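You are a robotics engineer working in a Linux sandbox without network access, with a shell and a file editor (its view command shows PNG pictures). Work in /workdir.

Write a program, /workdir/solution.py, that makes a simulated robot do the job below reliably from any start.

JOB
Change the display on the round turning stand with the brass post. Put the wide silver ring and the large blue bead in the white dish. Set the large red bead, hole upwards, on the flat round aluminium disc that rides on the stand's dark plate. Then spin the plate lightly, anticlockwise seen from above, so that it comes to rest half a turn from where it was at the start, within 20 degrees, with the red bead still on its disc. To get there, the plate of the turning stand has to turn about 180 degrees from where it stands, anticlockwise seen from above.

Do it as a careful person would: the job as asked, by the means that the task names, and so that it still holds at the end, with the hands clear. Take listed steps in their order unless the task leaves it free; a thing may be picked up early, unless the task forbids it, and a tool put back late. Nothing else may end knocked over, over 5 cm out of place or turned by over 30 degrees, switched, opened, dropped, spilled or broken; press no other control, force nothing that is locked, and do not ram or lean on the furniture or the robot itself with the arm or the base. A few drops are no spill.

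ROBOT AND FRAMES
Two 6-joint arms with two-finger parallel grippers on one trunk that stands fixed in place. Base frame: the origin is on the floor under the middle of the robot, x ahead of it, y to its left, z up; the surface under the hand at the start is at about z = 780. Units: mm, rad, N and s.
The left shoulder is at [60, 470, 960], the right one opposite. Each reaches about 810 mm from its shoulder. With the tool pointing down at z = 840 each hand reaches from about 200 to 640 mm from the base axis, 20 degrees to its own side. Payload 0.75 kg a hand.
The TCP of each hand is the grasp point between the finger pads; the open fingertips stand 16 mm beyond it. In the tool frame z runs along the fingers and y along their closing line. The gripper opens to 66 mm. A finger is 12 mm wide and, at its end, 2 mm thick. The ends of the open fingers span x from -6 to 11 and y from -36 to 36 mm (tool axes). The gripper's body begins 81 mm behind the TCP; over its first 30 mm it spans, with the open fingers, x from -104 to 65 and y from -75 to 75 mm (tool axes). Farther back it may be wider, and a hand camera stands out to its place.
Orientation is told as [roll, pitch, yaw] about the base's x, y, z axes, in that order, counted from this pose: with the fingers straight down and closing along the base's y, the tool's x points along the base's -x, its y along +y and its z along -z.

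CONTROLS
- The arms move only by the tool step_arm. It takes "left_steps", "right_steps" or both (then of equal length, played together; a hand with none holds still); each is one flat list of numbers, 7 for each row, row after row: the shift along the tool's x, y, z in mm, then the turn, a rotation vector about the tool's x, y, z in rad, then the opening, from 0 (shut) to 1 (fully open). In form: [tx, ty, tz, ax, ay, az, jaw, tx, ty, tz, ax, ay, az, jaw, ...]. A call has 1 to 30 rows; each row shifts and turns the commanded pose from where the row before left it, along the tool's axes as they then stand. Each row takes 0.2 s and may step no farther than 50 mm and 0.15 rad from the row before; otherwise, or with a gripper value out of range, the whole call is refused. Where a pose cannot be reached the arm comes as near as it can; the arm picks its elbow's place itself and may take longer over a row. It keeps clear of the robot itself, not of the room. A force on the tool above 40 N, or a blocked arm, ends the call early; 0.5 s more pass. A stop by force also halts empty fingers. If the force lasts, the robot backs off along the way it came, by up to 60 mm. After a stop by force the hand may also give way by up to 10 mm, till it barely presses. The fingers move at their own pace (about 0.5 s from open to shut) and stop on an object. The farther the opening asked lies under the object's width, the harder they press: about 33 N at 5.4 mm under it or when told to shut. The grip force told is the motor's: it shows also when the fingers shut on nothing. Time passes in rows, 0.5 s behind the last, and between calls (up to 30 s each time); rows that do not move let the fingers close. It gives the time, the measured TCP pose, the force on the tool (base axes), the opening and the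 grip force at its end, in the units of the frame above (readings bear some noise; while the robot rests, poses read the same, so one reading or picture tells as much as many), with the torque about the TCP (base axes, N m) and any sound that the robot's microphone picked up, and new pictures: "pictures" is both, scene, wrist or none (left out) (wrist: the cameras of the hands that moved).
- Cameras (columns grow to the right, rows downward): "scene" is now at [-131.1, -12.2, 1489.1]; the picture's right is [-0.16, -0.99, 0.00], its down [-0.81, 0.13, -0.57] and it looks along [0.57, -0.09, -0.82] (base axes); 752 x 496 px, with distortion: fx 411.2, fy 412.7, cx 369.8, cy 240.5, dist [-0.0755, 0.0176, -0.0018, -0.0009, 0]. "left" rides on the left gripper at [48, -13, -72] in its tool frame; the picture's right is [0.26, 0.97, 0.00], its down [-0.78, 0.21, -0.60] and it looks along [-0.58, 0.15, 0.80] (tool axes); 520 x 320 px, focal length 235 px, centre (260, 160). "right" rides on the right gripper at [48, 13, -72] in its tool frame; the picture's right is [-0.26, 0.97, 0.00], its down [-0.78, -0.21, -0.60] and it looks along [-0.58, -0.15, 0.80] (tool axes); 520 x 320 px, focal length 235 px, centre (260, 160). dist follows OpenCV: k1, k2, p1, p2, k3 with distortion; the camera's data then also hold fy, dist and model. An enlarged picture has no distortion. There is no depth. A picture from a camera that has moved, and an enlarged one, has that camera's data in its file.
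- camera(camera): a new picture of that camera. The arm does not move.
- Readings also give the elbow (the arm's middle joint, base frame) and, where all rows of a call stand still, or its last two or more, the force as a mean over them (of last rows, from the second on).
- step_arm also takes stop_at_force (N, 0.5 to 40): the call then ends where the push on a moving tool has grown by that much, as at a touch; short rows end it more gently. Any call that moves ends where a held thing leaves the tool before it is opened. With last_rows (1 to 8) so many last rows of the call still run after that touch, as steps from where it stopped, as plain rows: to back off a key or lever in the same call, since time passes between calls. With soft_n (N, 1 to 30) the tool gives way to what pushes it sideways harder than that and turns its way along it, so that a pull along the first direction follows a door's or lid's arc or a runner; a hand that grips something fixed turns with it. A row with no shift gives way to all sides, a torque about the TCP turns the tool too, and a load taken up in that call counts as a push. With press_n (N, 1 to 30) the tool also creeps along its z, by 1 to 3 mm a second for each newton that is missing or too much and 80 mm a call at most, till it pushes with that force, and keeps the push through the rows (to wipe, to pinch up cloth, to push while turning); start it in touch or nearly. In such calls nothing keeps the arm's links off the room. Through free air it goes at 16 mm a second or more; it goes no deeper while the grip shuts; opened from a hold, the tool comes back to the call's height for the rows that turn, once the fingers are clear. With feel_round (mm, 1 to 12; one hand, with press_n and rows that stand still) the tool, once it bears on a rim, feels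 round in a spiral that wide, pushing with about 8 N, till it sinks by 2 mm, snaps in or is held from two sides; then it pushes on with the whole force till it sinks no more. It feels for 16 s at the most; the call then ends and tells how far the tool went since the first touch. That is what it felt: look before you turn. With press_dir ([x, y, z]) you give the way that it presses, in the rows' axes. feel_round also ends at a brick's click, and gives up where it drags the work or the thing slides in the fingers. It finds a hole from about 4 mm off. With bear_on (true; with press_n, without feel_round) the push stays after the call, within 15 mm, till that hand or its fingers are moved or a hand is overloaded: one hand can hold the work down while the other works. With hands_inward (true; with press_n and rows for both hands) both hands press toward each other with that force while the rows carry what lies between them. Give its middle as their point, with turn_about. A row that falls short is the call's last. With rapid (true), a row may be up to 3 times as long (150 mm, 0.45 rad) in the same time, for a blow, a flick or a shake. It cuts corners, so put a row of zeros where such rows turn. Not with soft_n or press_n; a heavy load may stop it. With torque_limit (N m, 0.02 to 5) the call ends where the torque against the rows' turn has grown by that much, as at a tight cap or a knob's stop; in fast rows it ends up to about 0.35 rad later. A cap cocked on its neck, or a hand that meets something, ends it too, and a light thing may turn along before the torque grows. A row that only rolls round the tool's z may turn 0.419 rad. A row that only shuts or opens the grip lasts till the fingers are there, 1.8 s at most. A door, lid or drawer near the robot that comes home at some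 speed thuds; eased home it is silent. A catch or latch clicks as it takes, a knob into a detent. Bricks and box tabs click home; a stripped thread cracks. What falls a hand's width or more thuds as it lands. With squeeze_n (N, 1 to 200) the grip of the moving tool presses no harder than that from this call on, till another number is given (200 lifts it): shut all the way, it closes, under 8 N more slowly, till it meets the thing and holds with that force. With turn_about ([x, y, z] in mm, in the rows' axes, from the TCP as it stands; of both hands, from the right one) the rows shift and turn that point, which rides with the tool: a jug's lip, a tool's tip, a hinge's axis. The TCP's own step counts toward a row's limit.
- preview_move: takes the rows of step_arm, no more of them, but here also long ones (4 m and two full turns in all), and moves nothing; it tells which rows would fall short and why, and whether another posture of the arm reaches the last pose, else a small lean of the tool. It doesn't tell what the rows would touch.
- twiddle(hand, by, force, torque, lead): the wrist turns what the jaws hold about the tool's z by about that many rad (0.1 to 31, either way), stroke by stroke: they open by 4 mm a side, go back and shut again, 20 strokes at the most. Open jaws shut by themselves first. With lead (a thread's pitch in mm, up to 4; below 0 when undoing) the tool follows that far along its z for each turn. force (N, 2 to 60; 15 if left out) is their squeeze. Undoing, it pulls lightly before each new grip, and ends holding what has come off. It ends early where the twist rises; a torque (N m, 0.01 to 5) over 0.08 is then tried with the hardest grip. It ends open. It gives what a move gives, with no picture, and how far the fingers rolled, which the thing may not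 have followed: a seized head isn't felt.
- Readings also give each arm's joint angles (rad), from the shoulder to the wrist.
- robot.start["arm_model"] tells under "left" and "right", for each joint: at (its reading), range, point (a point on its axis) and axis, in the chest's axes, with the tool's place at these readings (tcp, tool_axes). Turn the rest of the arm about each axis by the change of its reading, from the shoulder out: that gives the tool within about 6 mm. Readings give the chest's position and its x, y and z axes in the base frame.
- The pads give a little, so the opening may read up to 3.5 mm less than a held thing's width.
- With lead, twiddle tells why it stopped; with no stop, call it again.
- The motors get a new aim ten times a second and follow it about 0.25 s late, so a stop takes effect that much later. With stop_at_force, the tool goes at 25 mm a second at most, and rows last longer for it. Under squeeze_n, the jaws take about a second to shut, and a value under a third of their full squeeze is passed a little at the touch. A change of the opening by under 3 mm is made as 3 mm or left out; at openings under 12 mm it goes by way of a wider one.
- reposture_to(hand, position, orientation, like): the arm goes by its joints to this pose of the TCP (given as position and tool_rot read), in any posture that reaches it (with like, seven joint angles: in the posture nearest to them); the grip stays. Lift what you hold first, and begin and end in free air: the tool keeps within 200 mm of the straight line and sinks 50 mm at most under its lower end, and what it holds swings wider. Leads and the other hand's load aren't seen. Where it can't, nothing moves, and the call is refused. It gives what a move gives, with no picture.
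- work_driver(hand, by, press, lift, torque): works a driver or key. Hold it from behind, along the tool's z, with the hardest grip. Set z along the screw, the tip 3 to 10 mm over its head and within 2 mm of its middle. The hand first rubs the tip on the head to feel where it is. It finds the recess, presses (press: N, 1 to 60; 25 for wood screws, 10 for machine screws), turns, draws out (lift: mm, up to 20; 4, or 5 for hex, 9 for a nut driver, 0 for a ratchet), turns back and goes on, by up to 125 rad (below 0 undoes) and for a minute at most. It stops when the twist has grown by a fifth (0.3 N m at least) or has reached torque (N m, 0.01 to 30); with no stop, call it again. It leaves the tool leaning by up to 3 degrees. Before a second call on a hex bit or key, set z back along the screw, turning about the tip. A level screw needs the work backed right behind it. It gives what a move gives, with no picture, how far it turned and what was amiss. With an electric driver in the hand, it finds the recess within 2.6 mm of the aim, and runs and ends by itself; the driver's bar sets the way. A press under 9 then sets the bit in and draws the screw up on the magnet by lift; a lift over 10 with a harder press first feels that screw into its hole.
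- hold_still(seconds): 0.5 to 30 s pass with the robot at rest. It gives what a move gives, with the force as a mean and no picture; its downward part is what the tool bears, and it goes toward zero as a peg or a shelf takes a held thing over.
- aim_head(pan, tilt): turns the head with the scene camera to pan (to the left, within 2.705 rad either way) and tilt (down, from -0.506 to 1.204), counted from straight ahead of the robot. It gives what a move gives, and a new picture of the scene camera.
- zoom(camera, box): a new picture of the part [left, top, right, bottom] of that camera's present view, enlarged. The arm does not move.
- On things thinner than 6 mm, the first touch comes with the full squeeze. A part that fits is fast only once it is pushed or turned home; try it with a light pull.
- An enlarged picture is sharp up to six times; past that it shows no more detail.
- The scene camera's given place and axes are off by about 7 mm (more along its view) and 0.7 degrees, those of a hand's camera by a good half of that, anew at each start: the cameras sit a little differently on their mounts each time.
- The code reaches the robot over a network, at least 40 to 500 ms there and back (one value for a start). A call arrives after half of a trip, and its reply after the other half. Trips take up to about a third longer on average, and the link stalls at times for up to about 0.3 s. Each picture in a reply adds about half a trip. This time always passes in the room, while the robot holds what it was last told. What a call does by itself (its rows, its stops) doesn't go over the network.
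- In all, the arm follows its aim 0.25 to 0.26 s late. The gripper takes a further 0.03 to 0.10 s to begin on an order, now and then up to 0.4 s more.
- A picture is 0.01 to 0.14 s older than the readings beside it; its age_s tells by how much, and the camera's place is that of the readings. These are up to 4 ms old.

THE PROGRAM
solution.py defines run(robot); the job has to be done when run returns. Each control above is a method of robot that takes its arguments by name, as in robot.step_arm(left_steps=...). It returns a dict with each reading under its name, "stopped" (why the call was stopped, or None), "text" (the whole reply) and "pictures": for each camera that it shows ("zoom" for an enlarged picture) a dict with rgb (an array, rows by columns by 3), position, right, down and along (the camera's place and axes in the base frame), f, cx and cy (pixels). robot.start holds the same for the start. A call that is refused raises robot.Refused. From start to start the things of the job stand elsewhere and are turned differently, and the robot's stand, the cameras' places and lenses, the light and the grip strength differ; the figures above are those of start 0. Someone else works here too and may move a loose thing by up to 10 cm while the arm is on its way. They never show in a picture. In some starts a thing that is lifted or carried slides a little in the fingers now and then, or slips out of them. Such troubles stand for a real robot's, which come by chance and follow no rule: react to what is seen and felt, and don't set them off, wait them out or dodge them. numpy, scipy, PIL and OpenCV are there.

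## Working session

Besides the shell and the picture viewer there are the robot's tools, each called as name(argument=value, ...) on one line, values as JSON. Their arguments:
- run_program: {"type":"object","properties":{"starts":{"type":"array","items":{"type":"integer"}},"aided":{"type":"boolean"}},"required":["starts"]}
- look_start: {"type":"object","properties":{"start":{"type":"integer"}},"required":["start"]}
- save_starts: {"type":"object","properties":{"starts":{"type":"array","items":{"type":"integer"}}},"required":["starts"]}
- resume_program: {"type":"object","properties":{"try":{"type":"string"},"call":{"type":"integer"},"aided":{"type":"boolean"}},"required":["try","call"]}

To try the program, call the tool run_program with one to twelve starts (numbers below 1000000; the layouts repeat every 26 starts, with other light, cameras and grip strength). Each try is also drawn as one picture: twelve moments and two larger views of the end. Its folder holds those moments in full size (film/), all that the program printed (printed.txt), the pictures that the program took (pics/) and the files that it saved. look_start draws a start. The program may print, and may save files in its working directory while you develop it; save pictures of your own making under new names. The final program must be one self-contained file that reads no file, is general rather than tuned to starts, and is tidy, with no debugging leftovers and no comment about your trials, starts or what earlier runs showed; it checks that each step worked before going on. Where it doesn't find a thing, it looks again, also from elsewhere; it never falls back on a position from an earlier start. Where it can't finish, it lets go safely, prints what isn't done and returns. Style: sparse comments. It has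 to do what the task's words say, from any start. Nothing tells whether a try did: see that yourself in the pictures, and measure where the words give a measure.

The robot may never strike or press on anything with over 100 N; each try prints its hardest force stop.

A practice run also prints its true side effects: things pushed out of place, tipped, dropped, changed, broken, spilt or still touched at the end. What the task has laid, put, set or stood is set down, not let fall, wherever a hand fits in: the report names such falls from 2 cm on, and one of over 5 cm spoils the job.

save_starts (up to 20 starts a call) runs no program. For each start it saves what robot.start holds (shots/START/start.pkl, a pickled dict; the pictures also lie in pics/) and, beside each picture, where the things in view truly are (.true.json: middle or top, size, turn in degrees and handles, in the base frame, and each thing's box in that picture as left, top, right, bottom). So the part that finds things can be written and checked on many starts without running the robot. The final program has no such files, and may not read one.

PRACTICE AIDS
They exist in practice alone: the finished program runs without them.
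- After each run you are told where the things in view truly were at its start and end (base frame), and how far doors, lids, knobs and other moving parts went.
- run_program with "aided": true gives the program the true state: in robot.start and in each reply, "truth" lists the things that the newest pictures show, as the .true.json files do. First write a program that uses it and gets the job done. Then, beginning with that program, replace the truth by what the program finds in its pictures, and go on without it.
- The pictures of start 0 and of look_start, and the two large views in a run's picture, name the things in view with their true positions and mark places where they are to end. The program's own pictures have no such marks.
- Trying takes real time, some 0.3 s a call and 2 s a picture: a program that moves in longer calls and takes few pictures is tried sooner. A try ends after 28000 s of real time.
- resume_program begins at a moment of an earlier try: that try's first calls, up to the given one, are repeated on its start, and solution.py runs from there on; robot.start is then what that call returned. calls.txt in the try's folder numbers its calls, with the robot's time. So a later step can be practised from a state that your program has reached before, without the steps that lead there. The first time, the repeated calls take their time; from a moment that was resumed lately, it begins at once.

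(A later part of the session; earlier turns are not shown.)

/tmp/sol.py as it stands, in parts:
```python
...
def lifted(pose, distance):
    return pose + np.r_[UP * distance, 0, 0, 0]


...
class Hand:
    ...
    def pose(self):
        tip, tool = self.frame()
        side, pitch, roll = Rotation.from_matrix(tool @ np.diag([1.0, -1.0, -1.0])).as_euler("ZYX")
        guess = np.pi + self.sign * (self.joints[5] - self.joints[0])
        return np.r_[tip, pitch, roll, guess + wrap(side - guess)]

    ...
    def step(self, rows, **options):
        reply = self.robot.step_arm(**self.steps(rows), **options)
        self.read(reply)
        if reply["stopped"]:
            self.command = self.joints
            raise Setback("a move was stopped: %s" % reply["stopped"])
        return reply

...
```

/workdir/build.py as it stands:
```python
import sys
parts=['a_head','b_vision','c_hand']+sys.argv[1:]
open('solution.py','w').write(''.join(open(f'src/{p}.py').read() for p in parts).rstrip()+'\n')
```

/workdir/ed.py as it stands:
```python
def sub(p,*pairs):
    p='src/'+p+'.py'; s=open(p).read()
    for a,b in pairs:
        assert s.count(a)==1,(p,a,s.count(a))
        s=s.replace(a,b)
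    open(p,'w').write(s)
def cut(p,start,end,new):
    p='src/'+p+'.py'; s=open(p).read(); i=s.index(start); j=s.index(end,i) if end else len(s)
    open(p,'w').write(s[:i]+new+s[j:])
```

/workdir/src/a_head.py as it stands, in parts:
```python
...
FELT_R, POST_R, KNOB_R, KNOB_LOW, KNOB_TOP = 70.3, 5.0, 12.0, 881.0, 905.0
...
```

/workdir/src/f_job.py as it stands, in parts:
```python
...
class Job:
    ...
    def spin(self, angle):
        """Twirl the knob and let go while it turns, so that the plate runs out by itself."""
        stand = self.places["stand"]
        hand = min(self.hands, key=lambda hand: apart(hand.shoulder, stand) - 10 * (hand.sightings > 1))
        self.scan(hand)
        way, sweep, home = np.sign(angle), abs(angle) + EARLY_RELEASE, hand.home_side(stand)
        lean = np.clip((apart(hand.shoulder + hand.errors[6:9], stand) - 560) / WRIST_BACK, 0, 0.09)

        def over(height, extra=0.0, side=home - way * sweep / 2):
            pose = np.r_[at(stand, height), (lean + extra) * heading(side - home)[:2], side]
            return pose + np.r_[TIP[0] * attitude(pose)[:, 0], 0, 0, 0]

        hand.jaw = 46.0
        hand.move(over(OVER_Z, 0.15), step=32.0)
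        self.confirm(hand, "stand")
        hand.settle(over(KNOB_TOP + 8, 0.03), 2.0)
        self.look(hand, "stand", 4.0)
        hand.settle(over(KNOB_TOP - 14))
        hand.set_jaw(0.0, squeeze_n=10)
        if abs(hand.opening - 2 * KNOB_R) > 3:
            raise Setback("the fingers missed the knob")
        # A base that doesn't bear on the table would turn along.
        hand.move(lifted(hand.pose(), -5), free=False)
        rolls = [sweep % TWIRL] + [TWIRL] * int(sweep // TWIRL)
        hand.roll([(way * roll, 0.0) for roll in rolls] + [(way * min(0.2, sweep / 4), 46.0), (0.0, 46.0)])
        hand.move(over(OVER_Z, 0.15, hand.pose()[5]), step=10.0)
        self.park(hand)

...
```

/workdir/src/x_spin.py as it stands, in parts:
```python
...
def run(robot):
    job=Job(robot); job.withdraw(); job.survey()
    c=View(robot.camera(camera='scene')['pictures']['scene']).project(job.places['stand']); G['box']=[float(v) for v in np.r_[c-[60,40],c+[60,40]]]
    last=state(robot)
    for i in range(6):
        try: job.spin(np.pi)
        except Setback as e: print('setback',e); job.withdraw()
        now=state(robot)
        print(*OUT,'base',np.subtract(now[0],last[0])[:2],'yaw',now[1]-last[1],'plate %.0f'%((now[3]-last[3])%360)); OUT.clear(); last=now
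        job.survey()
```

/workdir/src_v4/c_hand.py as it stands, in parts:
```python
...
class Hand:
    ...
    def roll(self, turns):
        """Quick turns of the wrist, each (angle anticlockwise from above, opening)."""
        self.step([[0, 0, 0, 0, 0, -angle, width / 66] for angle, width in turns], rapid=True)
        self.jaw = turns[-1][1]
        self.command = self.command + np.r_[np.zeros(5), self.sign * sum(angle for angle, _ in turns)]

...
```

run_program(starts=[247,229,231,227], aided=true)

```text
start 247: the program ran to its end; ended at 256 s after 235 calls; force stops 0; side effects: none; picture: runs/036_start247/film.png
truly, at the start (base frame, mm): wide silver ring middle [351.0, 27.0, 815.0], turned 7.0 degrees; trinket dish middle [350.0, 221.0, 792.0], turned -175.0 degrees; large blue ceramic bead middle [400.0, -11.0, 819.0], turned -75.0 degrees; large red ceramic bead middle [329.0, -162.0, 787.0], turned 152.0 degrees; aluminium pendant blank middle [323.0, -18.0, 813.0], turned 61.0 degrees; plate of the turning stand middle [360.0, 0.0, 813.0], turned to 0.0 degrees (shut 0.0, open 360.0); turning display stand middle [360.0, 0.0, 790.0], turned -90.0 degrees; start key of the UV lamp middle [565.0, 125.0, 869.0], slid to -0.0 (shut 0.0, open 2.0); tray of the UV lamp middle [565.0, 165.0, 802.0], slid to 0.0 (shut 0.0, open 92.0); UV resin lamp middle [595.0, 165.0, 824.0], turned -90.0 degrees; mould of pink resin gel middle [505.0, 300.0, 788.0], turned -90.0 degrees; spool of rust brown waxed thread middle [610.0, -255.0, 805.0], turned -90.0 degrees; bead box middle [630.0, -300.0, 805.0], turned -90.0 degrees; spool of purple and white waxed thread middle [611.0, -356.0, 805.0], turned -90.0 degrees; spool of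 black waxed thread middle [651.0, -278.0, 804.0], turned -90.0 degrees
truly, at the end (base frame, mm): wide silver ring middle [354.0, 20.0, 815.0], turned 2.0 degrees; trinket dish middle [350.0, 221.0, 792.0], turned -175.0 degrees; large blue ceramic bead middle [400.0, -22.0, 819.0], turned -80.0 degrees; large red ceramic bead middle [329.0, -162.0, 787.0], turned 152.0 degrees; aluminium pendant blank middle [323.0, -22.0, 813.0], turned 56.0 degrees; plate of the turning stand middle [361.0, -8.0, 813.0], turned to 1070.2 degrees (shut 0.0, open 360.0); mould of pink resin gel middle [505.0, 300.0, 788.0], turned -90.0 degrees; lever of the embossing press middle [577.0, 452.0, 1015.0], turned to -0.0 degrees (shut 0.0, open 76.0); ram of the press middle [575.0, 490.0, 927.0], slid to -0.0 (shut 0.0, open 40.0); brass bangle middle [330.0, -600.0, 784.0], turned -90.0 degrees; silver flower link middle [559.0, -202.0, 789.0], turned -114.0 degrees; spool of purple and white waxed thread middle [611.0, -356.0, 805.0], turned -90.0 degrees; spool of rust brown waxed thread middle [610.0, -255.0, 805.0], turned -90.0 degrees; turning display stand middle [361.0, -8.0, 790.0], turned -85.0 degrees; start key of the UV lamp middle [565.0, 125.0, 869.0], slid to -0.0 (shut 0.0, open 2.0); tray of the UV lamp middle [565.0, 165.0, 802.0], slid to 0.0 (shut 0.0, open 92.0)
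truly, parts that move: plate of the turning stand turns from 0 (shut) to 360 (open) degrees: 0 at the start, -0.1 to 1070.2 on the way, 1070.2 at the end; start key of the UV lamp slides from 0 (shut) to 2 (open) mm: -0 at the start, -0 to -0 on the way, -0 at the end; tray of the UV lamp slides from 0 (shut) to 92 (open) mm: 0 at the start, 0 to 0 on the way, 0 at the end; lever of the embossing press turns from 0 (shut) to 76 (open) degrees: -0 at the start, -0 to -0 on the way, -0 at the end; ram of the press slides from 0 (shut) to 40 (open) mm: -0 at the start, -0 to -0 on the way, -0 at the end
shut [0.1 0.  0.1] r foot [780.0, 800.0]->[780.0, 800.0] d [ 0.3  0.2 -2.8] roll dz 0.0 base [nan nan] yaw nan plate 181
shut [ 1.  -0.3  0.8] r foot [780.0, 800.0]->[780.0, 800.0] d [ 0.5  0.4 -3.3] roll dz 0.1 base [0. 0.] yaw 0.0 plate 179
shut [-0.9 -1.7 -1.4] r foot [780.0, 800.0]->[780.0, 800.0] d [-0.  -0.  -0.8] roll dz -1.1 base [-1. -1.] yaw 0.0 plate 180
shut [-0.2  0.2  0.6] r foot [780.0, 800.0]->[780.0, 800.0] d [ 0.2  0.1 -2.7] roll dz 1.9 base [ 1. -5.] yaw 4.0 plate 175
shut [-0.8 -0.8 -0.9] r foot [780.0, 800.0]->[780.0, 800.0] d [ 0.5  0.2 -1.1] roll dz -1.6 base [ 0. -1.] yaw 0.0 plate 176
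shut [ 1.   0.1 -0.4] r foot [780.0, 800.0]->[780.0, 800.0] d [-0.1  0.  -0.8] roll dz -0.6 base [1. 0.] yaw 1.0 plate 178

start 229: the program ran to its end; ended at 196 s after 174 calls; force stops 0; side effects: none; picture: runs/036_start229/film.png
truly, at the start (base frame, mm): wide silver ring middle [337.0, -4.0, 815.0], turned -171.0 degrees; trinket dish middle [380.0, 163.0, 792.0], turned -10.0 degrees; large blue ceramic bead middle [361.0, -74.0, 819.0], turned -95.0 degrees; large red ceramic bead middle [325.0, -259.0, 787.0], turned 131.0 degrees; aluminium pendant blank middle [322.0, -61.0, 813.0], turned -127.0 degrees; plate of the turning stand middle [360.0, -50.0, 813.0], turned to 0.0 degrees (shut 0.0, open 360.0); turning display stand middle [360.0, -50.0, 790.0], turned -90.0 degrees; start key of the UV lamp middle [565.0, 75.0, 869.0], slid to -0.0 (shut 0.0, open 2.0); silver flower link middle [559.0, -252.0, 789.0], turned -114.0 degrees; silver flower link middle [558.0, -265.0, 787.0], turned -48.0 degrees; tray of the UV lamp middle [565.0, 115.0, 802.0], slid to 0.0 (shut 0.0, open 92.0); silver flower link middle [572.0, -244.0, 788.0], turned -42.0 degrees; UV resin lamp middle [595.0, 115.0, 824.0], turned -90.0 degrees; spool of rust brown waxed thread middle [610.0, -305.0, 805.0], turned -90.0 degrees; mould of pink resin gel middle [505.0, 250.0, 788.0], turned -90.0 degrees; bead box middle [630.0, -350.0, 805.0], turned -90.0 degrees
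truly, at the end (base frame, mm): wide silver ring middle [354.0, 0.0, 815.0], turned 171.0 degrees; trinket dish middle [380.0, 163.0, 792.0], turned -10.0 degrees; large blue ceramic bead middle [355.0, -74.0, 819.0], turned -113.0 degrees; large red ceramic bead middle [325.0, -259.0, 787.0], turned 131.0 degrees; aluminium pendant blank middle [322.0, -49.0, 813.0], turned -145.0 degrees; plate of the turning stand middle [362.0, -51.0, 813.0], turned to 1060.4 degrees (shut 0.0, open 360.0); lever of the embossing press middle [577.0, 402.0, 1015.0], turned to -0.0 degrees (shut 0.0, open 76.0); mould of pink resin gel middle [505.0, 250.0, 788.0], turned -90.0 degrees; ram of the press middle [575.0, 440.0, 927.0], slid to -0.0 (shut 0.0, open 40.0); silver flower link middle [559.0, -252.0, 789.0], turned -114.0 degrees; turning display stand middle [362.0, -51.0, 790.0], turned -89.0 degrees; brass bangle middle [330.0, -650.0, 784.0], turned -90.0 degrees; spool of rust brown waxed thread middle [610.0, -305.0, 805.0], turned -90.0 degrees; spool of purple and white waxed thread middle [611.0, -406.0, 805.0], turned -90.0 degrees; bead box middle [630.0, -350.0, 805.0], turned -90.0 degrees; tray of the UV lamp middle [565.0, 115.0, 802.0], slid to 0.0 (shut 0.0, open 92.0)
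truly, parts that move: plate of the turning stand turns from 0 (shut) to 360 (open) degrees: 0 at the start, 0 to 1060.4 on the way, 1060.4 at the end; start key of the UV lamp slides from 0 (shut) to 2 (open) mm: -0 at the start, -0 to -0 on the way, -0 at the end; tray of the UV lamp slides from 0 (shut) to 92 (open) mm: 0 at the start, 0 to 0 on the way, 0 at the end; lever of the embossing press turns from 0 (shut) to 76 (open) degrees: -0 at the start, -0 to -0 on the way, -0 at the end; ram of the press slides from 0 (shut) to 40 (open) mm: -0 at the start, -0 to -0 on the way, -0 at the end
shut [1.1 0.3 0.2] r foot [780.0, 800.0]->[780.0, 800.0] d [ 0.4  0.7 -1.5] roll dz -1.8 base [1. 1.] yaw 0.0 plate 174
shut [ 0.   0.8 -0.5] r foot [780.0, 800.0]->[780.0, 800.0] d [ 0.1 -0.1 -2.4] roll dz 0.1 base [0. 0.] yaw 0.0 plate 178
shut [0.3 0.2 0.2] r foot [780.0, 800.0]->[780.0, 800.0] d [ 0.4  0.2 -1.6] roll dz 0.0 base [0. 0.] yaw 0.0 plate 176
shut [ 0.1 -0.6 -1.1] r foot [780.0, 800.0]->[780.0, 800.0] d [ 0.3  0.2 -2.4] roll dz 0.1 base [ 1. -2.] yaw 2.0 plate 180
shut [-0.1 -0.   0.1] r foot [780.0, 800.0]->[780.0, 800.0] d [ 0.2  0.5 -1.8] roll dz -0.5 base [-1.  0.] yaw -1.0 plate 176
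shut [0.2 1.3 1.8] r foot [780.0, 800.0]->[780.0, 800.0] d [-0.2  0.4 -1.7] roll dz -2.4 base [1. 0.] yaw 0.0 plate 177

start 231: the program ran to its end; ended at 198 s after 162 calls; force stops 0; side effects: none; picture: runs/036_start231/film.png
truly, at the start (base frame, mm): wide silver ring middle [425.0, 3.0, 815.0], turned -171.0 degrees; trinket dish middle [357.0, 144.0, 792.0], turned -118.0 degrees; large blue ceramic bead middle [405.0, -72.0, 819.0], turned 3.0 degrees; large red ceramic bead middle [323.0, -274.0, 787.0], turned 110.0 degrees; aluminium pendant blank middle [357.0, -62.0, 813.0], turned 80.0 degrees; plate of the turning stand middle [410.0, -50.0, 813.0], turned to 0.0 degrees (shut 0.0, open 360.0); turning display stand middle [410.0, -50.0, 790.0], turned -90.0 degrees; start key of the UV lamp middle [615.0, 75.0, 869.0], slid to -0.0 (shut 0.0, open 2.0); mould of pink resin gel middle [555.0, 250.0, 788.0], turned -90.0 degrees; tray of the UV lamp middle [615.0, 115.0, 802.0], slid to 0.0 (shut 0.0, open 92.0); UV resin lamp middle [645.0, 115.0, 824.0], turned -90.0 degrees; lever of the embossing press middle [627.0, 402.0, 1015.0], turned to -0.0 degrees (shut 0.0, open 76.0); spool of rust brown waxed thread middle [660.0, -305.0, 805.0], turned -90.0 degrees; ram of the press middle [625.0, 440.0, 927.0], slid to -0.0 (shut 0.0, open 40.0)
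truly, at the end (base frame, mm): wide silver ring middle [422.0, 4.0, 815.0], turned -167.0 degrees; trinket dish middle [357.0, 144.0, 792.0], turned -118.0 degrees; large blue ceramic bead middle [407.0, -72.0, 819.0], turned 7.0 degrees; large red ceramic bead middle [323.0, -274.0, 787.0], turned 110.0 degrees; aluminium pendant blank middle [359.0, -65.0, 813.0], turned 83.0 degrees; plate of the turning stand middle [411.0, -50.0, 813.0], turned to 1083.3 degrees (shut 0.0, open 360.0); mould of pink resin gel middle [555.0, 250.0, 788.0], turned -90.0 degrees; lever of the embossing press middle [627.0, 402.0, 1015.0], turned to -0.0 degrees (shut 0.0, open 76.0); ram of the press middle [625.0, 440.0, 927.0], slid to -0.0 (shut 0.0, open 40.0); turning display stand middle [411.0, -50.0, 790.0], turned -90.0 degrees; brass bangle middle [380.0, -650.0, 784.0], turned -90.0 degrees; spool of rust brown waxed thread middle [660.0, -305.0, 805.0], turned -90.0 degrees; spool of purple and white waxed thread middle [661.0, -406.0, 805.0], turned -90.0 degrees; bead box middle [680.0, -350.0, 805.0], turned -90.0 degrees; tray of the UV lamp middle [615.0, 115.0, 802.0], slid to 0.0 (shut 0.0, open 92.0); start key of the UV lamp middle [615.0, 75.0, 869.0], slid to -0.0 (shut 0.0, open 2.0)
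truly, parts that move: plate of the turning stand turns from 0 (shut) to 360 (open) degrees: 0 at the start, 0 to 1083.3 on the way, 1083.3 at the end; start key of the UV lamp slides from 0 (shut) to 2 (open) mm: -0 at the start, -0 to -0 on the way, -0 at the end; tray of the UV lamp slides from 0 (shut) to 92 (open) mm: 0 at the start, 0 to 0 on the way, 0 at the end; lever of the embossing press turns from 0 (shut) to 76 (open) degrees: -0 at the start, -0 to -0 on the way, -0 at the end; ram of the press slides from 0 (shut) to 40 (open) mm: -0 at the start, -0 to -0 on the way, -0 at the end
shut [ 0.2 -0.3  0.1] r foot [780.0, 800.0]->[780.0, 800.0] d [ 0.3  0.2 -0.1] roll dz -2.6 base [0. 0.] yaw 0.0 plate 179
shut [ 0.2 -0.3  0.2] r foot [780.0, 800.0]->[780.0, 800.0] d [ 0.1  0.1 -0.7] roll dz -0.2 base [1. 0.] yaw 0.0 plate 182
shut [ 0.5  0.3 -0. ] r foot [780.0, 800.0]->[780.0, 800.0] d [ 0.3  0.1 -1.5] roll dz -0.0 base [0. 0.] yaw 0.0 plate 183
shut [ 0.3 -0.   0.2] r foot [780.0, 800.0]->[780.0, 800.0] d [ 0.2  0.2 -1.3] roll dz -0.9 base [0. 0.] yaw 0.0 plate 178
shut [-0.4  0.4 -0. ] r foot [780.0, 800.0]->[780.0, 800.0] d [-0.  -0.  -3.7] roll dz 0.3 base [-1.  0.] yaw 0.0 plate 176
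shut [ 0.1  0.1 -0.1] r foot [780.0, 800.0]->[780.0, 800.0] d [ 0.1  0.1 -0.1] roll dz -0.1 base [1. 0.] yaw 0.0 plate 185

start 227: the program ran to its end; ended at 233 s after 211 calls; force stops 0; side effects: none; picture: runs/036_start227/film.png
truly, at the start (base frame, mm): wide silver ring middle [329.0, 49.0, 815.0], turned -91.0 degrees; trinket dish middle [317.0, 183.0, 792.0], turned -5.0 degrees; large blue ceramic bead middle [397.0, -16.0, 819.0], turned -7.0 degrees; large red ceramic bead middle [275.0, -148.0, 787.0], turned -88.0 degrees; aluminium pendant blank middle [333.0, -17.0, 813.0], turned 175.0 degrees; plate of the turning stand middle [360.0, 0.0, 813.0], turned to 0.0 degrees (shut 0.0, open 360.0); turning display stand middle [360.0, 0.0, 790.0], turned -90.0 degrees; start key of the UV lamp middle [565.0, 125.0, 869.0], slid to -0.0 (shut 0.0, open 2.0); tray of the UV lamp middle [565.0, 165.0, 802.0], slid to 0.0 (shut 0.0, open 92.0); UV resin lamp middle [595.0, 165.0, 824.0], turned -90.0 degrees; mould of pink resin gel middle [505.0, 300.0, 788.0], turned -90.0 degrees; silver flower link middle [559.0, -201.0, 789.0], turned -114.0 degrees; silver flower link middle [558.0, -215.0, 787.0], turned -48.0 degrees; silver flower link middle [572.0, -194.0, 788.0], turned -42.0 degrees; spool of rust brown waxed thread middle [610.0, -255.0, 805.0], turned -90.0 degrees; bead box middle [630.0, -300.0, 805.0], turned -90.0 degrees
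truly, at the end (base frame, mm): wide silver ring middle [328.0, 38.0, 815.0], turned -84.0 degrees; trinket dish middle [317.0, 183.0, 792.0], turned -5.0 degrees; large blue ceramic bead middle [402.0, -16.0, 819.0], turned 0.0 degrees; large red ceramic bead middle [275.0, -148.0, 787.0], turned -88.0 degrees; aluminium pendant blank middle [339.0, -26.0, 813.0], turned -178.0 degrees; plate of the turning stand middle [364.0, -6.0, 813.0], turned to 1086.2 degrees (shut 0.0, open 360.0); mould of pink resin gel middle [505.0, 300.0, 788.0], turned -90.0 degrees; lever of the embossing press middle [577.0, 452.0, 1015.0], turned to -0.0 degrees (shut 0.0, open 76.0); brass bangle middle [330.0, -600.0, 784.0], turned -90.0 degrees; ram of the press middle [575.0, 490.0, 927.0], slid to -0.0 (shut 0.0, open 40.0); silver flower link middle [559.0, -201.0, 789.0], turned -114.0 degrees; start key of the UV lamp middle [565.0, 125.0, 869.0], slid to -0.0 (shut 0.0, open 2.0); tray of the UV lamp middle [565.0, 165.0, 802.0], slid to 0.0 (shut 0.0, open 92.0); spool of purple and white waxed thread middle [611.0, -356.0, 805.0], turned -90.0 degrees; silver flower link middle [572.0, -194.0, 788.0], turned -42.0 degrees; spool of rust brown waxed thread middle [610.0, -255.0, 805.0], turned -90.0 degrees
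truly, parts that move: plate of the turning stand turns from 0 (shut) to 360 (open) degrees: 0 at the start, 0 to 1086.2 on the way, 1086.2 at the end; start key of the UV lamp slides from 0 (shut) to 2 (open) mm: -0 at the start, -0 to -0 on the way, -0 at the end; tray of the UV lamp slides from 0 (shut) to 92 (open) mm: 0 at the start, 0 to 0 on the way, 0 at the end; lever of the embossing press turns from 0 (shut) to 76 (open) degrees: -0 at the start, -0 to -0 on the way, -0 at the end; ram of the press slides from 0 (shut) to 40 (open) mm: -0 at the start, -0 to -0 on the way, -0 at the end
shut [-0.4 -0.2 -2. ] l foot [780.0, 800.0]->[780.0, 800.0] d [ 0.4  0.2 -3. ] roll dz 1.9 base [ 0. -1.] yaw 0.0 plate 178
shut [-0.  -0.1  0.3] l foot [780.0, 800.0]->[780.0, 800.0] d [ 0.1 -0.1 -2.6] roll dz -0.0 base [ 1. -2.] yaw 1.0 plate 183
shut [-0.1  0.5 -1.5] l foot [780.0, 800.0]->[780.0, 800.0] d [ 0.1 -0.2 -4.4] roll dz 0.0 base [ 1. -1.] yaw 0.0 plate 178
shut [0.1 0.5 0.1] l foot [780.0, 800.0]->[780.0, 800.0] d [ 0.  -0.  -3.4] roll dz -0.3 base [ 0. -1.] yaw 0.0 plate 186
shut [ 0.2  0.1 -2.4] l foot [780.0, 800.0]->[780.0, 800.0] d [-0.  -0.1 -0. ] roll dz -2.5 base [ 1. -1.] yaw 0.0 plate 181
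shut [ 0.2  1.  -0.1] r foot [780.0, 800.0]->[780.0, 800.0] d [-0.1  0.2 -1. ] roll dz -1.6 base [1. 0.] yaw 0.0 plate 180
```

```bash
cd /workdir; cat > /tmp/e2.py <<'E'
import sys; sys.path.insert(0,'/workdir')
from ed import *
sub('c_hand',
 ('''        """Quick turns of the wrist, each (angle anticlockwise from above, opening)."""
        self.step([[0, 0, 0, 0, 0, -angle, width / 66] for angle, width in turns], rapid=True)
''','''        """Quick turns of the wrist, each (angle anticlockwise from above, opening), bearing down a little."""
        rows = np.array([[0, 0, 0, 0, 0, -angle, width / 66] for angle, width in turns])
        rows[[0, -1], 2] = 3.5, -3.5
        self.step(rows, rapid=True)
'''))
sub('f_job',('over(KNOB_TOP - 14)','over(KNOB_TOP - 12)'),('lifted(hand.pose(), -5), free=False','lifted(hand.pose(), -4), free=False'))
E
python /tmp/e2.py; sed -i 's/range(6):/range(8):/' src/x_spin.py; python build.py d_bench e_plan f_job x_spin
```

```text
(no output)
```

run_program(starts=[247,227,245,228], aided=true)

```text
start 247: the program ran to its end; ended at 290 s after 278 calls; force stops 0; side effects: none; picture: runs/037_start247/film.png
truly, at the start (base frame, mm): wide silver ring middle [351.0, 27.0, 815.0], turned 7.0 degrees; trinket dish middle [350.0, 221.0, 792.0], turned -175.0 degrees; large blue ceramic bead middle [400.0, -11.0, 819.0], turned -75.0 degrees; large red ceramic bead middle [329.0, -162.0, 787.0], turned 152.0 degrees; aluminium pendant blank middle [323.0, -18.0, 813.0], turned 61.0 degrees; plate of the turning stand middle [360.0, 0.0, 813.0], turned to 0.0 degrees (shut 0.0, open 360.0); turning display stand middle [360.0, 0.0, 790.0], turned -90.0 degrees; start key of the UV lamp middle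 [565.0, 125.0, 869.0], slid to -0.0 (shut 0.0, open 2.0); tray of the UV lamp middle [565.0, 165.0, 802.0], slid to 0.0 (shut 0.0, open 92.0); UV resin lamp middle [595.0, 165.0, 824.0], turned -90.0 degrees; mould of pink resin gel middle [505.0, 300.0, 788.0], turned -90.0 degrees; spool of rust brown waxed thread middle [610.0, -255.0, 805.0], turned -90.0 degrees; bead box middle [630.0, -300.0, 805.0], turned -90.0 degrees; spool of purple and white waxed thread middle [611.0, -356.0, 805.0], turned -90.0 degrees; spool of black waxed thread middle [651.0, -278.0, 804.0], turned -90.0 degrees
truly, at the end (base frame, mm): wide silver ring middle [363.0, 28.0, 815.0], turned -16.0 degrees; trinket dish middle [350.0, 221.0, 792.0], turned -175.0 degrees; large blue ceramic bead middle [393.0, -26.0, 819.0], turned -98.0 degrees; large red ceramic bead middle [329.0, -162.0, 787.0], turned 152.0 degrees; aluminium pendant blank middle [320.0, -2.0, 813.0], turned 38.0 degrees; plate of the turning stand middle [361.0, 0.0, 813.0], turned to 1415.9 degrees (shut 0.0, open 360.0); mould of pink resin gel middle [505.0, 300.0, 788.0], turned -90.0 degrees; lever of the embossing press middle [577.0, 452.0, 1015.0], turned to -0.0 degrees (shut 0.0, open 76.0); ram of the press middle [575.0, 490.0, 927.0], slid to -0.0 (shut 0.0, open 40.0); brass bangle middle [330.0, -600.0, 784.0], turned -90.0 degrees; spool of purple and white waxed thread middle [611.0, -356.0, 805.0], turned -90.0 degrees; spool of rust brown waxed thread middle [610.0, -255.0, 805.0], turned -90.0 degrees; start key of the UV lamp middle [565.0, 125.0, 869.0], slid to -0.0 (shut 0.0, open 2.0); tray of the UV lamp middle [565.0, 165.0, 802.0], slid to 0.0 (shut 0.0, open 92.0); turning display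 stand middle [361.0, 0.0, 790.0], turned -89.0 degrees; bead box middle [630.0, -300.0, 805.0], turned -90.0 degrees
truly, parts that move: plate of the turning stand turns from 0 (shut) to 360 (open) degrees: 0 at the start, -0.1 to 1415.9 on the way, 1415.9 at the end; start key of the UV lamp slides from 0 (shut) to 2 (open) mm: -0 at the start, -0 to -0 on the way, -0 at the end; tray of the UV lamp slides from 0 (shut) to 92 (open) mm: 0 at the start, 0 to 0 on the way, 0 at the end; lever of the embossing press turns from 0 (shut) to 76 (open) degrees: -0 at the start, -0 to -0 on the way, -0 at the end; ram of the press slides from 0 (shut) to 40 (open) mm: -0 at the start, -0 to -0 on the way, -0 at the end
shut [ 0.7 -0.3  0.7] r foot [780.0, 800.0]->[780.0, 800.0] d [ 0.3  0.2 -1. ] roll dz -4.5 base [nan nan] yaw nan plate 170
shut [-0.4  0.6  1.5] r foot [780.0, 800.0]->[780.0, 800.0] d [ 0.6  0.3 -1.2] roll dz -2.0 base [0. 1.] yaw 0.0 plate 183
shut [0.1 0.2 0.4] r foot [780.0, 800.0]->[780.0, 800.0] d [ 0.4  0.3 -1.1] roll dz -2.6 base [1. 0.] yaw 0.0 plate 169
shut [-0.1 -0.2 -0.6] r foot [780.0, 800.0]->[780.0, 800.0] d [-0.3 -0.6 -4.1] roll dz 0.1 base [-1. -1.] yaw 0.0 plate 178
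shut [ 0.2  0.3 -0. ] r foot [780.0, 800.0]->[780.0, 800.0] d [ 0.4  0.2 -2.1] roll dz -1.0 base [0. 0.] yaw 0.0 plate 173
shut [-0.8  0.8  0.3] r foot [780.0, 800.0]->[780.0, 800.0] d [ 0.2  0.2 -2.8] roll dz -1.1 base [0. 0.] yaw 0.0 plate 179
shut [ 0.1  0.  -0. ] r foot [780.0, 800.0]->[780.0, 800.0] d [ 0.3  0.3 -1.4] roll dz -1.0 base [0. 0.] yaw 1.0 plate 179
shut [0.  0.1 0.3] r foot [780.0, 800.0]->[780.0, 800.0] d [-0.5  0.1 -5.8] roll dz 1.0 base [ 0. -1.] yaw 0.0 plate 186

start 227: the program ran to its end; ended at 288 s after 266 calls; force stops 0; side effects: none; picture: runs/037_start227/film.png
truly, at the start (base frame, mm): wide silver ring middle [329.0, 49.0, 815.0], turned -91.0 degrees; trinket dish middle [317.0, 183.0, 792.0], turned -5.0 degrees; large blue ceramic bead middle [397.0, -16.0, 819.0], turned -7.0 degrees; large red ceramic bead middle [275.0, -148.0, 787.0], turned -88.0 degrees; aluminium pendant blank middle [333.0, -17.0, 813.0], turned 175.0 degrees; plate of the turning stand middle [360.0, 0.0, 813.0], turned to 0.0 degrees (shut 0.0, open 360.0); turning display stand middle [360.0, 0.0, 790.0], turned -90.0 degrees; start key of the UV lamp middle [565.0, 125.0, 869.0], slid to -0.0 (shut 0.0, open 2.0); tray of the UV lamp middle [565.0, 165.0, 802.0], slid to 0.0 (shut 0.0, open 92.0); UV resin lamp middle [595.0, 165.0, 824.0], turned -90.0 degrees; mould of pink resin gel middle [505.0, 300.0, 788.0], turned -90.0 degrees; silver flower link middle [559.0, -201.0, 789.0], turned -114.0 degrees; silver flower link middle [558.0, -215.0, 787.0], turned -48.0 degrees; silver flower link middle [572.0, -194.0, 788.0], turned -42.0 degrees; spool of rust brown waxed thread middle [610.0, -255.0, 805.0],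 turned -90.0 degrees; bead box middle [630.0, -300.0, 805.0], turned -90.0 degrees
truly, at the end (base frame, mm): wide silver ring middle [338.0, 45.0, 815.0], turned -96.0 degrees; trinket dish middle [317.0, 183.0, 792.0], turned -5.0 degrees; large blue ceramic bead middle [399.0, -24.0, 819.0], turned -12.0 degrees; large red ceramic bead middle [275.0, -148.0, 787.0], turned -88.0 degrees; aluminium pendant blank middle [336.0, -20.0, 813.0], turned 170.0 degrees; plate of the turning stand middle [364.0, -6.0, 813.0], turned to 1434.7 degrees (shut 0.0, open 360.0); mould of pink resin gel middle [505.0, 300.0, 788.0], turned -90.0 degrees; lever of the embossing press middle [577.0, 452.0, 1015.0], turned to -0.0 degrees (shut 0.0, open 76.0); brass bangle middle [330.0, -600.0, 784.0], turned -90.0 degrees; ram of the press middle [575.0, 490.0, 927.0], slid to -0.0 (shut 0.0, open 40.0); start key of the UV lamp middle [565.0, 125.0, 869.0], slid to -0.0 (shut 0.0, open 2.0); tray of the UV lamp middle [565.0, 165.0, 802.0], slid to 0.0 (shut 0.0, open 92.0); spool of purple and white waxed thread middle [611.0, -356.0, 805.0], turned -90.0 degrees; spool of rust brown waxed thread middle [610.0, -255.0, 805.0], turned -90.0 degrees; UV resin lamp middle [595.0, 165.0, 824.0], turned -90.0 degrees; turning display stand middle [364.0, -6.0, 790.0], turned -89.0 degrees
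truly, parts that move: plate of the turning stand turns from 0 (shut) to 360 (open) degrees: 0 at the start, 0 to 1434.7 on the way, 1434.7 at the end; start key of the UV lamp slides from 0 (shut) to 2 (open) mm: -0 at the start, -0 to -0 on the way, -0 at the end; tray of the UV lamp slides from 0 (shut) to 92 (open) mm: 0 at the start, 0 to 0 on the way, 0 at the end; lever of the embossing press turns from 0 (shut) to 76 (open) degrees: -0 at the start, -0 to -0 on the way, -0 at the end; ram of the press slides from 0 (shut) to 40 (open) mm: -0 at the start, -0 to -0 on the way, -0 at the end
shut [0.1 0.3 3.8] l foot [780.0, 800.0]->[780.0, 800.0] d [-0.1 -0.3 -1.2] roll dz -2.0 base [ 1. -2.] yaw 0.0 plate 180
shut [-0.1  0.2  0.4] l foot [780.0, 800.0]->[780.0, 800.0] d [ 0.1 -0.1 -0.1] roll dz -3.2 base [ 1. -1.] yaw 0.0 plate 186
shut [-0.2  0.2  1. ] l foot [780.0, 800.0]->[780.0, 800.0] d [ 0.1 -0.2 -2.5] roll dz -0.7 base [ 0. -2.] yaw 0.0 plate 172
shut [0.2 0.3 0. ] l foot [780.0, 800.0]->[780.0, 800.0] d [ 0.1 -0.1 -1.4] roll dz 0.3 base [ 1. -1.] yaw 0.0 plate 191
shut [-0.  -0.1  0. ] r foot [780.0, 800.0]->[780.0, 800.0] d [ 0.2  0.2 -1.2] roll dz -1.3 base [1. 0.] yaw 0.0 plate 181
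shut [ 0.2  0.3 -0.2] r foot [780.0, 800.0]->[780.0, 800.0] d [ 0.2  0.1 -0.2] roll dz -1.0 base [0. 0.] yaw 0.0 plate 179
shut [-0.1  0.  -0.2] r foot [780.0, 800.0]->[780.0, 800.0] d [ 0.1  0.1 -0.1] roll dz -2.7 base [0. 0.] yaw 0.0 plate 172
shut [-0.   0.1  0.1] r foot [780.0, 800.0]->[780.0, 800.0] d [ 0.2  0.1 -0. ] roll dz -2.0 base [0. 0.] yaw 1.0 plate 174

start 245: the program ran to its end; ended at 389 s after 282 calls; force stops 0; side effects: none; picture: runs/037_start245/film.png
truly, at the start (base frame, mm): wide silver ring middle [460.0, 10.0, 815.0], turned 6.0 degrees; trinket dish middle [378.0, 221.0, 792.0], turned -41.0 degrees; large blue ceramic bead middle [402.0, 63.0, 819.0], turned -141.0 degrees; large red ceramic bead middle [355.0, -95.0, 787.0], turned 122.0 degrees; aluminium pendant blank middle [376.0, 1.0, 813.0], turned 131.0 degrees; plate of the turning stand middle [410.0, 0.0, 813.0], turned to -0.0 degrees (shut 0.0, open 360.0); start key of the UV lamp middle [615.0, 125.0, 869.0], slid to -0.0 (shut 0.0, open 2.0); turning display stand middle [410.0, 0.0, 790.0], turned -90.0 degrees; mould of pink resin gel middle [555.0, 300.0, 788.0], turned -90.0 degrees; tray of the UV lamp middle [615.0, 165.0, 802.0], slid to 0.0 (shut 0.0, open 92.0); UV resin lamp middle [645.0, 165.0, 824.0], turned -90.0 degrees; lever of the embossing press middle [627.0, 452.0, 1015.0], turned to -0.0 degrees (shut 0.0, open 76.0); silver flower link middle [609.0, -201.0, 789.0], turned -114.0 degrees; ram of the press middle [625.0, 490.0, 927.0], slid to -0.0 (shut 0.0, open 40.0); spool of rust brown waxed thread middle [660.0, -255.0, 805.0], turned -90.0 degrees
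truly, at the end (base frame, mm): wide silver ring middle [459.0, 8.0, 815.0], turned 7.0 degrees; trinket dish middle [378.0, 221.0, 792.0], turned -41.0 degrees; large blue ceramic bead middle [400.0, 60.0, 819.0], turned -140.0 degrees; large red ceramic bead middle [355.0, -95.0, 787.0], turned 122.0 degrees; aluminium pendant blank middle [376.0, -2.0, 813.0], turned 133.0 degrees; plate of the turning stand middle [410.0, -2.0, 813.0], turned to 1440.9 degrees (shut 0.0, open 360.0); mould of pink resin gel middle [555.0, 300.0, 788.0], turned -90.0 degrees; brass bangle middle [380.0, -600.0, 784.0], turned -90.0 degrees; lever of the embossing press middle [627.0, 452.0, 1015.0], turned to -0.0 degrees (shut 0.0, open 76.0); ram of the press middle [625.0, 490.0, 927.0], slid to -0.0 (shut 0.0, open 40.0); turning display stand middle [410.0, -2.0, 790.0], turned -90.0 degrees; silver flower link middle [609.0, -201.0, 789.0], turned -114.0 degrees; spool of purple and white waxed thread middle [661.0, -356.0, 805.0], turned -90.0 degrees; start key of the UV lamp middle [615.0, 125.0, 869.0], slid to -0.0 (shut 0.0, open 2.0); tray of the UV lamp middle [615.0, 165.0, 802.0], slid to 0.0 (shut 0.0, open 92.0); spool of rust brown waxed thread middle [660.0, -255.0, 805.0], turned -90.0 degrees
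truly, parts that move: plate of the turning stand turns from 0 (shut) to 360 (open) degrees: -0 at the start, -0 to 1440.9 on the way, 1440.9 at the end; start key of the UV lamp slides from 0 (shut) to 2 (open) mm: -0 at the start, -0 to -0 on the way, -0 at the end; tray of the UV lamp slides from 0 (shut) to 92 (open) mm: 0 at the start, 0 to 0 on the way, 0 at the end; lever of the embossing press turns from 0 (shut) to 76 (open) degrees: -0 at the start, -0 to -0 on the way, -0 at the end; ram of the press slides from 0 (shut) to 40 (open) mm: -0 at the start, -0 to -0 on the way, -0 at the end
shut [1.  0.3 2.5] r foot [780.0, 800.0]->[780.0, 800.0] d [-0.   0.1 -0.1] roll dz -2.4 base [0. 0.] yaw 0.0 plate 180
shut [0.1 0.7 1. ] r foot [780.0, 800.0]->[780.0, 800.0] d [0.1 0.1 0. ] roll dz -1.7 base [0. 0.] yaw 0.0 plate 182
shut [-0.8 -0.4  1.6] r foot [780.0, 800.0]->[780.0, 800.0] d [ 0.1  0.2 -0.2] roll dz -0.7 base [0. 0.] yaw 1.0 plate 180
shut [ 0.1 -0.9 -0.5] r foot [780.0, 800.0]->[780.0, 800.0] d [ 0.3  0.2 -0.2] roll dz -3.3 base [-1. -1.] yaw 0.0 plate 178
shut [ 0.4 -0.   0.4] r foot [780.0, 800.0]->[780.0, 800.0] d [ 0.2  0.2 -0.1] roll dz -0.9 base [ 1. -1.] yaw -1.0 plate 182
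shut [-0.  -0.8 -2. ] r foot [780.0, 800.0]->[780.0, 800.0] d [ 0.   0.1 -0.1] roll dz -3.8 base [0. 0.] yaw 0.0 plate 178
shut [-0.2  0.  -0.1] r foot [780.0, 800.0]->[780.0, 800.0] d [ 0.   0.1 -0.1] roll dz 3.2 base [-1.  0.] yaw 0.0 plate 183
shut [ 0.4 -0.1  2.8] r foot [780.0, 800.0]->[780.0, 800.0] d [0.1 0.1 0. ] roll dz -4.3 base [1. 0.] yaw 0.0 plate 177

start 228: the program ran to its end; ended at 305 s after 227 calls; force stops 0; side effects: none; picture: runs/037_start228/film.png
truly, at the start (base frame, mm): wide silver ring middle [403.0, -84.0, 815.0], turned 115.0 degrees; trinket dish middle [287.0, 52.0, 792.0], turned -5.0 degrees; large blue ceramic bead middle [349.0, -68.0, 819.0], turned -37.0 degrees; large red ceramic bead middle [281.0, -194.0, 787.0], turned -111.0 degrees; aluminium pendant blank middle [310.0, -110.0, 813.0], turned -164.0 degrees; plate of the turning stand middle [360.0, -100.0, 813.0], turned to -0.0 degrees (shut 0.0, open 360.0); turning display stand middle [360.0, -100.0, 790.0], turned -90.0 degrees; start key of the UV lamp middle [565.0, 25.0, 869.0], slid to -0.0 (shut 0.0, open 2.0); tray of the UV lamp middle [565.0, 65.0, 802.0], slid to 0.0 (shut 0.0, open 92.0); UV resin lamp middle [595.0, 65.0, 824.0], turned -90.0 degrees; mould of pink resin gel middle [505.0, 200.0, 788.0], turned -90.0 degrees; silver flower link middle [559.0, -302.0, 789.0], turned -114.0 degrees; spool of rust brown waxed thread middle [610.0, -355.0, 805.0], turned -90.0 degrees; spool of purple and white waxed thread middle [611.0, -456.0, 805.0], turned -90.0 degrees; silver flower link middle [572.0, -294.0, 788.0], turned -42.0 degrees; bead box middle [630.0, -400.0, 805.0], turned -90.0 degrees
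truly, at the end (base frame, mm): wide silver ring middle [404.0, -81.0, 815.0], turned 118.0 degrees; trinket dish middle [287.0, 52.0, 792.0], turned -5.0 degrees; large blue ceramic bead middle [349.0, -68.0, 819.0], turned -34.0 degrees; large red ceramic bead middle [281.0, -194.0, 787.0], turned -111.0 degrees; aluminium pendant blank middle [313.0, -111.0, 813.0], turned -161.0 degrees; plate of the turning stand middle [362.0, -99.0, 813.0], turned to 1442.3 degrees (shut 0.0, open 360.0); lever of the embossing press middle [577.0, 352.0, 1015.0], turned to -0.0 degrees (shut 0.0, open 76.0); ram of the press middle [575.0, 390.0, 927.0], slid to -0.0 (shut 0.0, open 40.0); turning display stand middle [362.0, -99.0, 790.0], turned -90.0 degrees; mould of pink resin gel middle [505.0, 200.0, 788.0], turned -90.0 degrees; silver flower link middle [558.0, -315.0, 787.0], turned -48.0 degrees; silver flower link middle [559.0, -302.0, 789.0], turned -114.0 degrees; spool of rust brown waxed thread middle [610.0, -355.0, 805.0], turned -90.0 degrees; spool of purple and white waxed thread middle [611.0, -456.0, 805.0], turned -90.0 degrees; bead box middle [630.0, -400.0, 805.0], turned -90.0 degrees; brass bangle middle [330.0, -700.0, 784.0], turned -90.0 degrees
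truly, parts that move: plate of the turning stand turns from 0 (shut) to 360 (open) degrees: -0 at the start, -0 to 1442.3 on the way, 1442.3 at the end; start key of the UV lamp slides from 0 (shut) to 2 (open) mm: -0 at the start, -0 to -0 on the way, -0 at the end; tray of the UV lamp slides from 0 (shut) to 92 (open) mm: 0 at the start, 0 to 0 on the way, 0 at the end; lever of the embossing press turns from 0 (shut) to 76 (open) degrees: -0 at the start, -0 to -0 on the way, -0 at the end; ram of the press slides from 0 (shut) to 40 (open) mm: -0 at the start, -0 to -0 on the way, -0 at the end
shut [ 0.3  1.4 -0.1] r foot [780.0, 800.0]->[780.0, 800.0] d [ 0.2 -0.1 -1.7] roll dz -0.1 base [0. 0.] yaw 0.0 plate 184
shut [ 0.2  0.1 -0.2] r foot [780.0, 800.0]->[780.0, 800.0] d [ 0.4  0.  -1.8] roll dz -0.0 base [1. 0.] yaw 0.0 plate 176
shut [-0.  -0.4 -0.1] r foot [780.0, 800.0]->[780.0, 800.0] d [ 0.   0.  -1.7] roll dz -0.3 base [0. 0.] yaw 0.0 plate 182
shut [ 0.4 -0.4  0.1] r foot [780.0, 800.0]->[780.0, 800.0] d [ 0.1  0.1 -0.1] roll dz -1.5 base [0. 1.] yaw 0.0 plate 178
shut [ 0.9 -0.6  0.3] r foot [780.0, 800.0]->[780.0, 800.0] d [ 0.1 -0.  -1. ] roll dz -0.9 base [1. 0.] yaw 0.0 plate 178
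shut [ 0.3 -0.4  0.2] r foot [780.0, 800.0]->[780.0, 800.0] d [-0.1 -0.1 -1.7] roll dz -0.2 base [0. 0.] yaw 0.0 plate 183
shut [-0.5 -0.4  0.4] r foot [780.0, 800.0]->[780.0, 800.0] d [ 0.2  0.1 -0.9] roll dz -0.5 base [0. 0.] yaw 0.0 plate 184
shut [-0.2  0.5  0.2] r foot [780.0, 800.0]->[780.0, 800.0] d [ 0.1 -0.  -0.4] roll dz -1.1 base [0. 0.] yaw 0.0 plate 177
```

```bash
cd /workdir; python build.py d_bench e_plan f_job; awk 'length>120' solution.py | wc -l; grep -n "open(\|truth\|pickle" solution.py; md5sum solution.py; cp solution.py solution_v3.py; diff solution_v2.py solution.py
```

```text
0
28525e2b78b6f402a1267e817c131050  solution.py
541,542c541,544
<         """Quick turns of the wrist, each (angle anticlockwise from above, opening)."""
<         self.step([[0, 0, 0, 0, 0, -angle, width / 66] for angle, width in turns], rapid=True)
---
>         """Quick turns of the wrist, each (angle anticlockwise from above, opening), bearing down a little."""
>         rows = np.array([[0, 0, 0, 0, 0, -angle, width / 66] for angle, width in turns])
>         rows[[0, -1], 2] = 3.5, -3.5
>         self.step(rows, rapid=True)
1075c1077
<         hand.settle(over(KNOB_TOP - 14))
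---
>         hand.settle(over(KNOB_TOP - 12))
1078a1081,1082
>         # A base that doesn't bear on the table would turn along.
>         hand.move(lifted(hand.pose(), -4), free=False)
```

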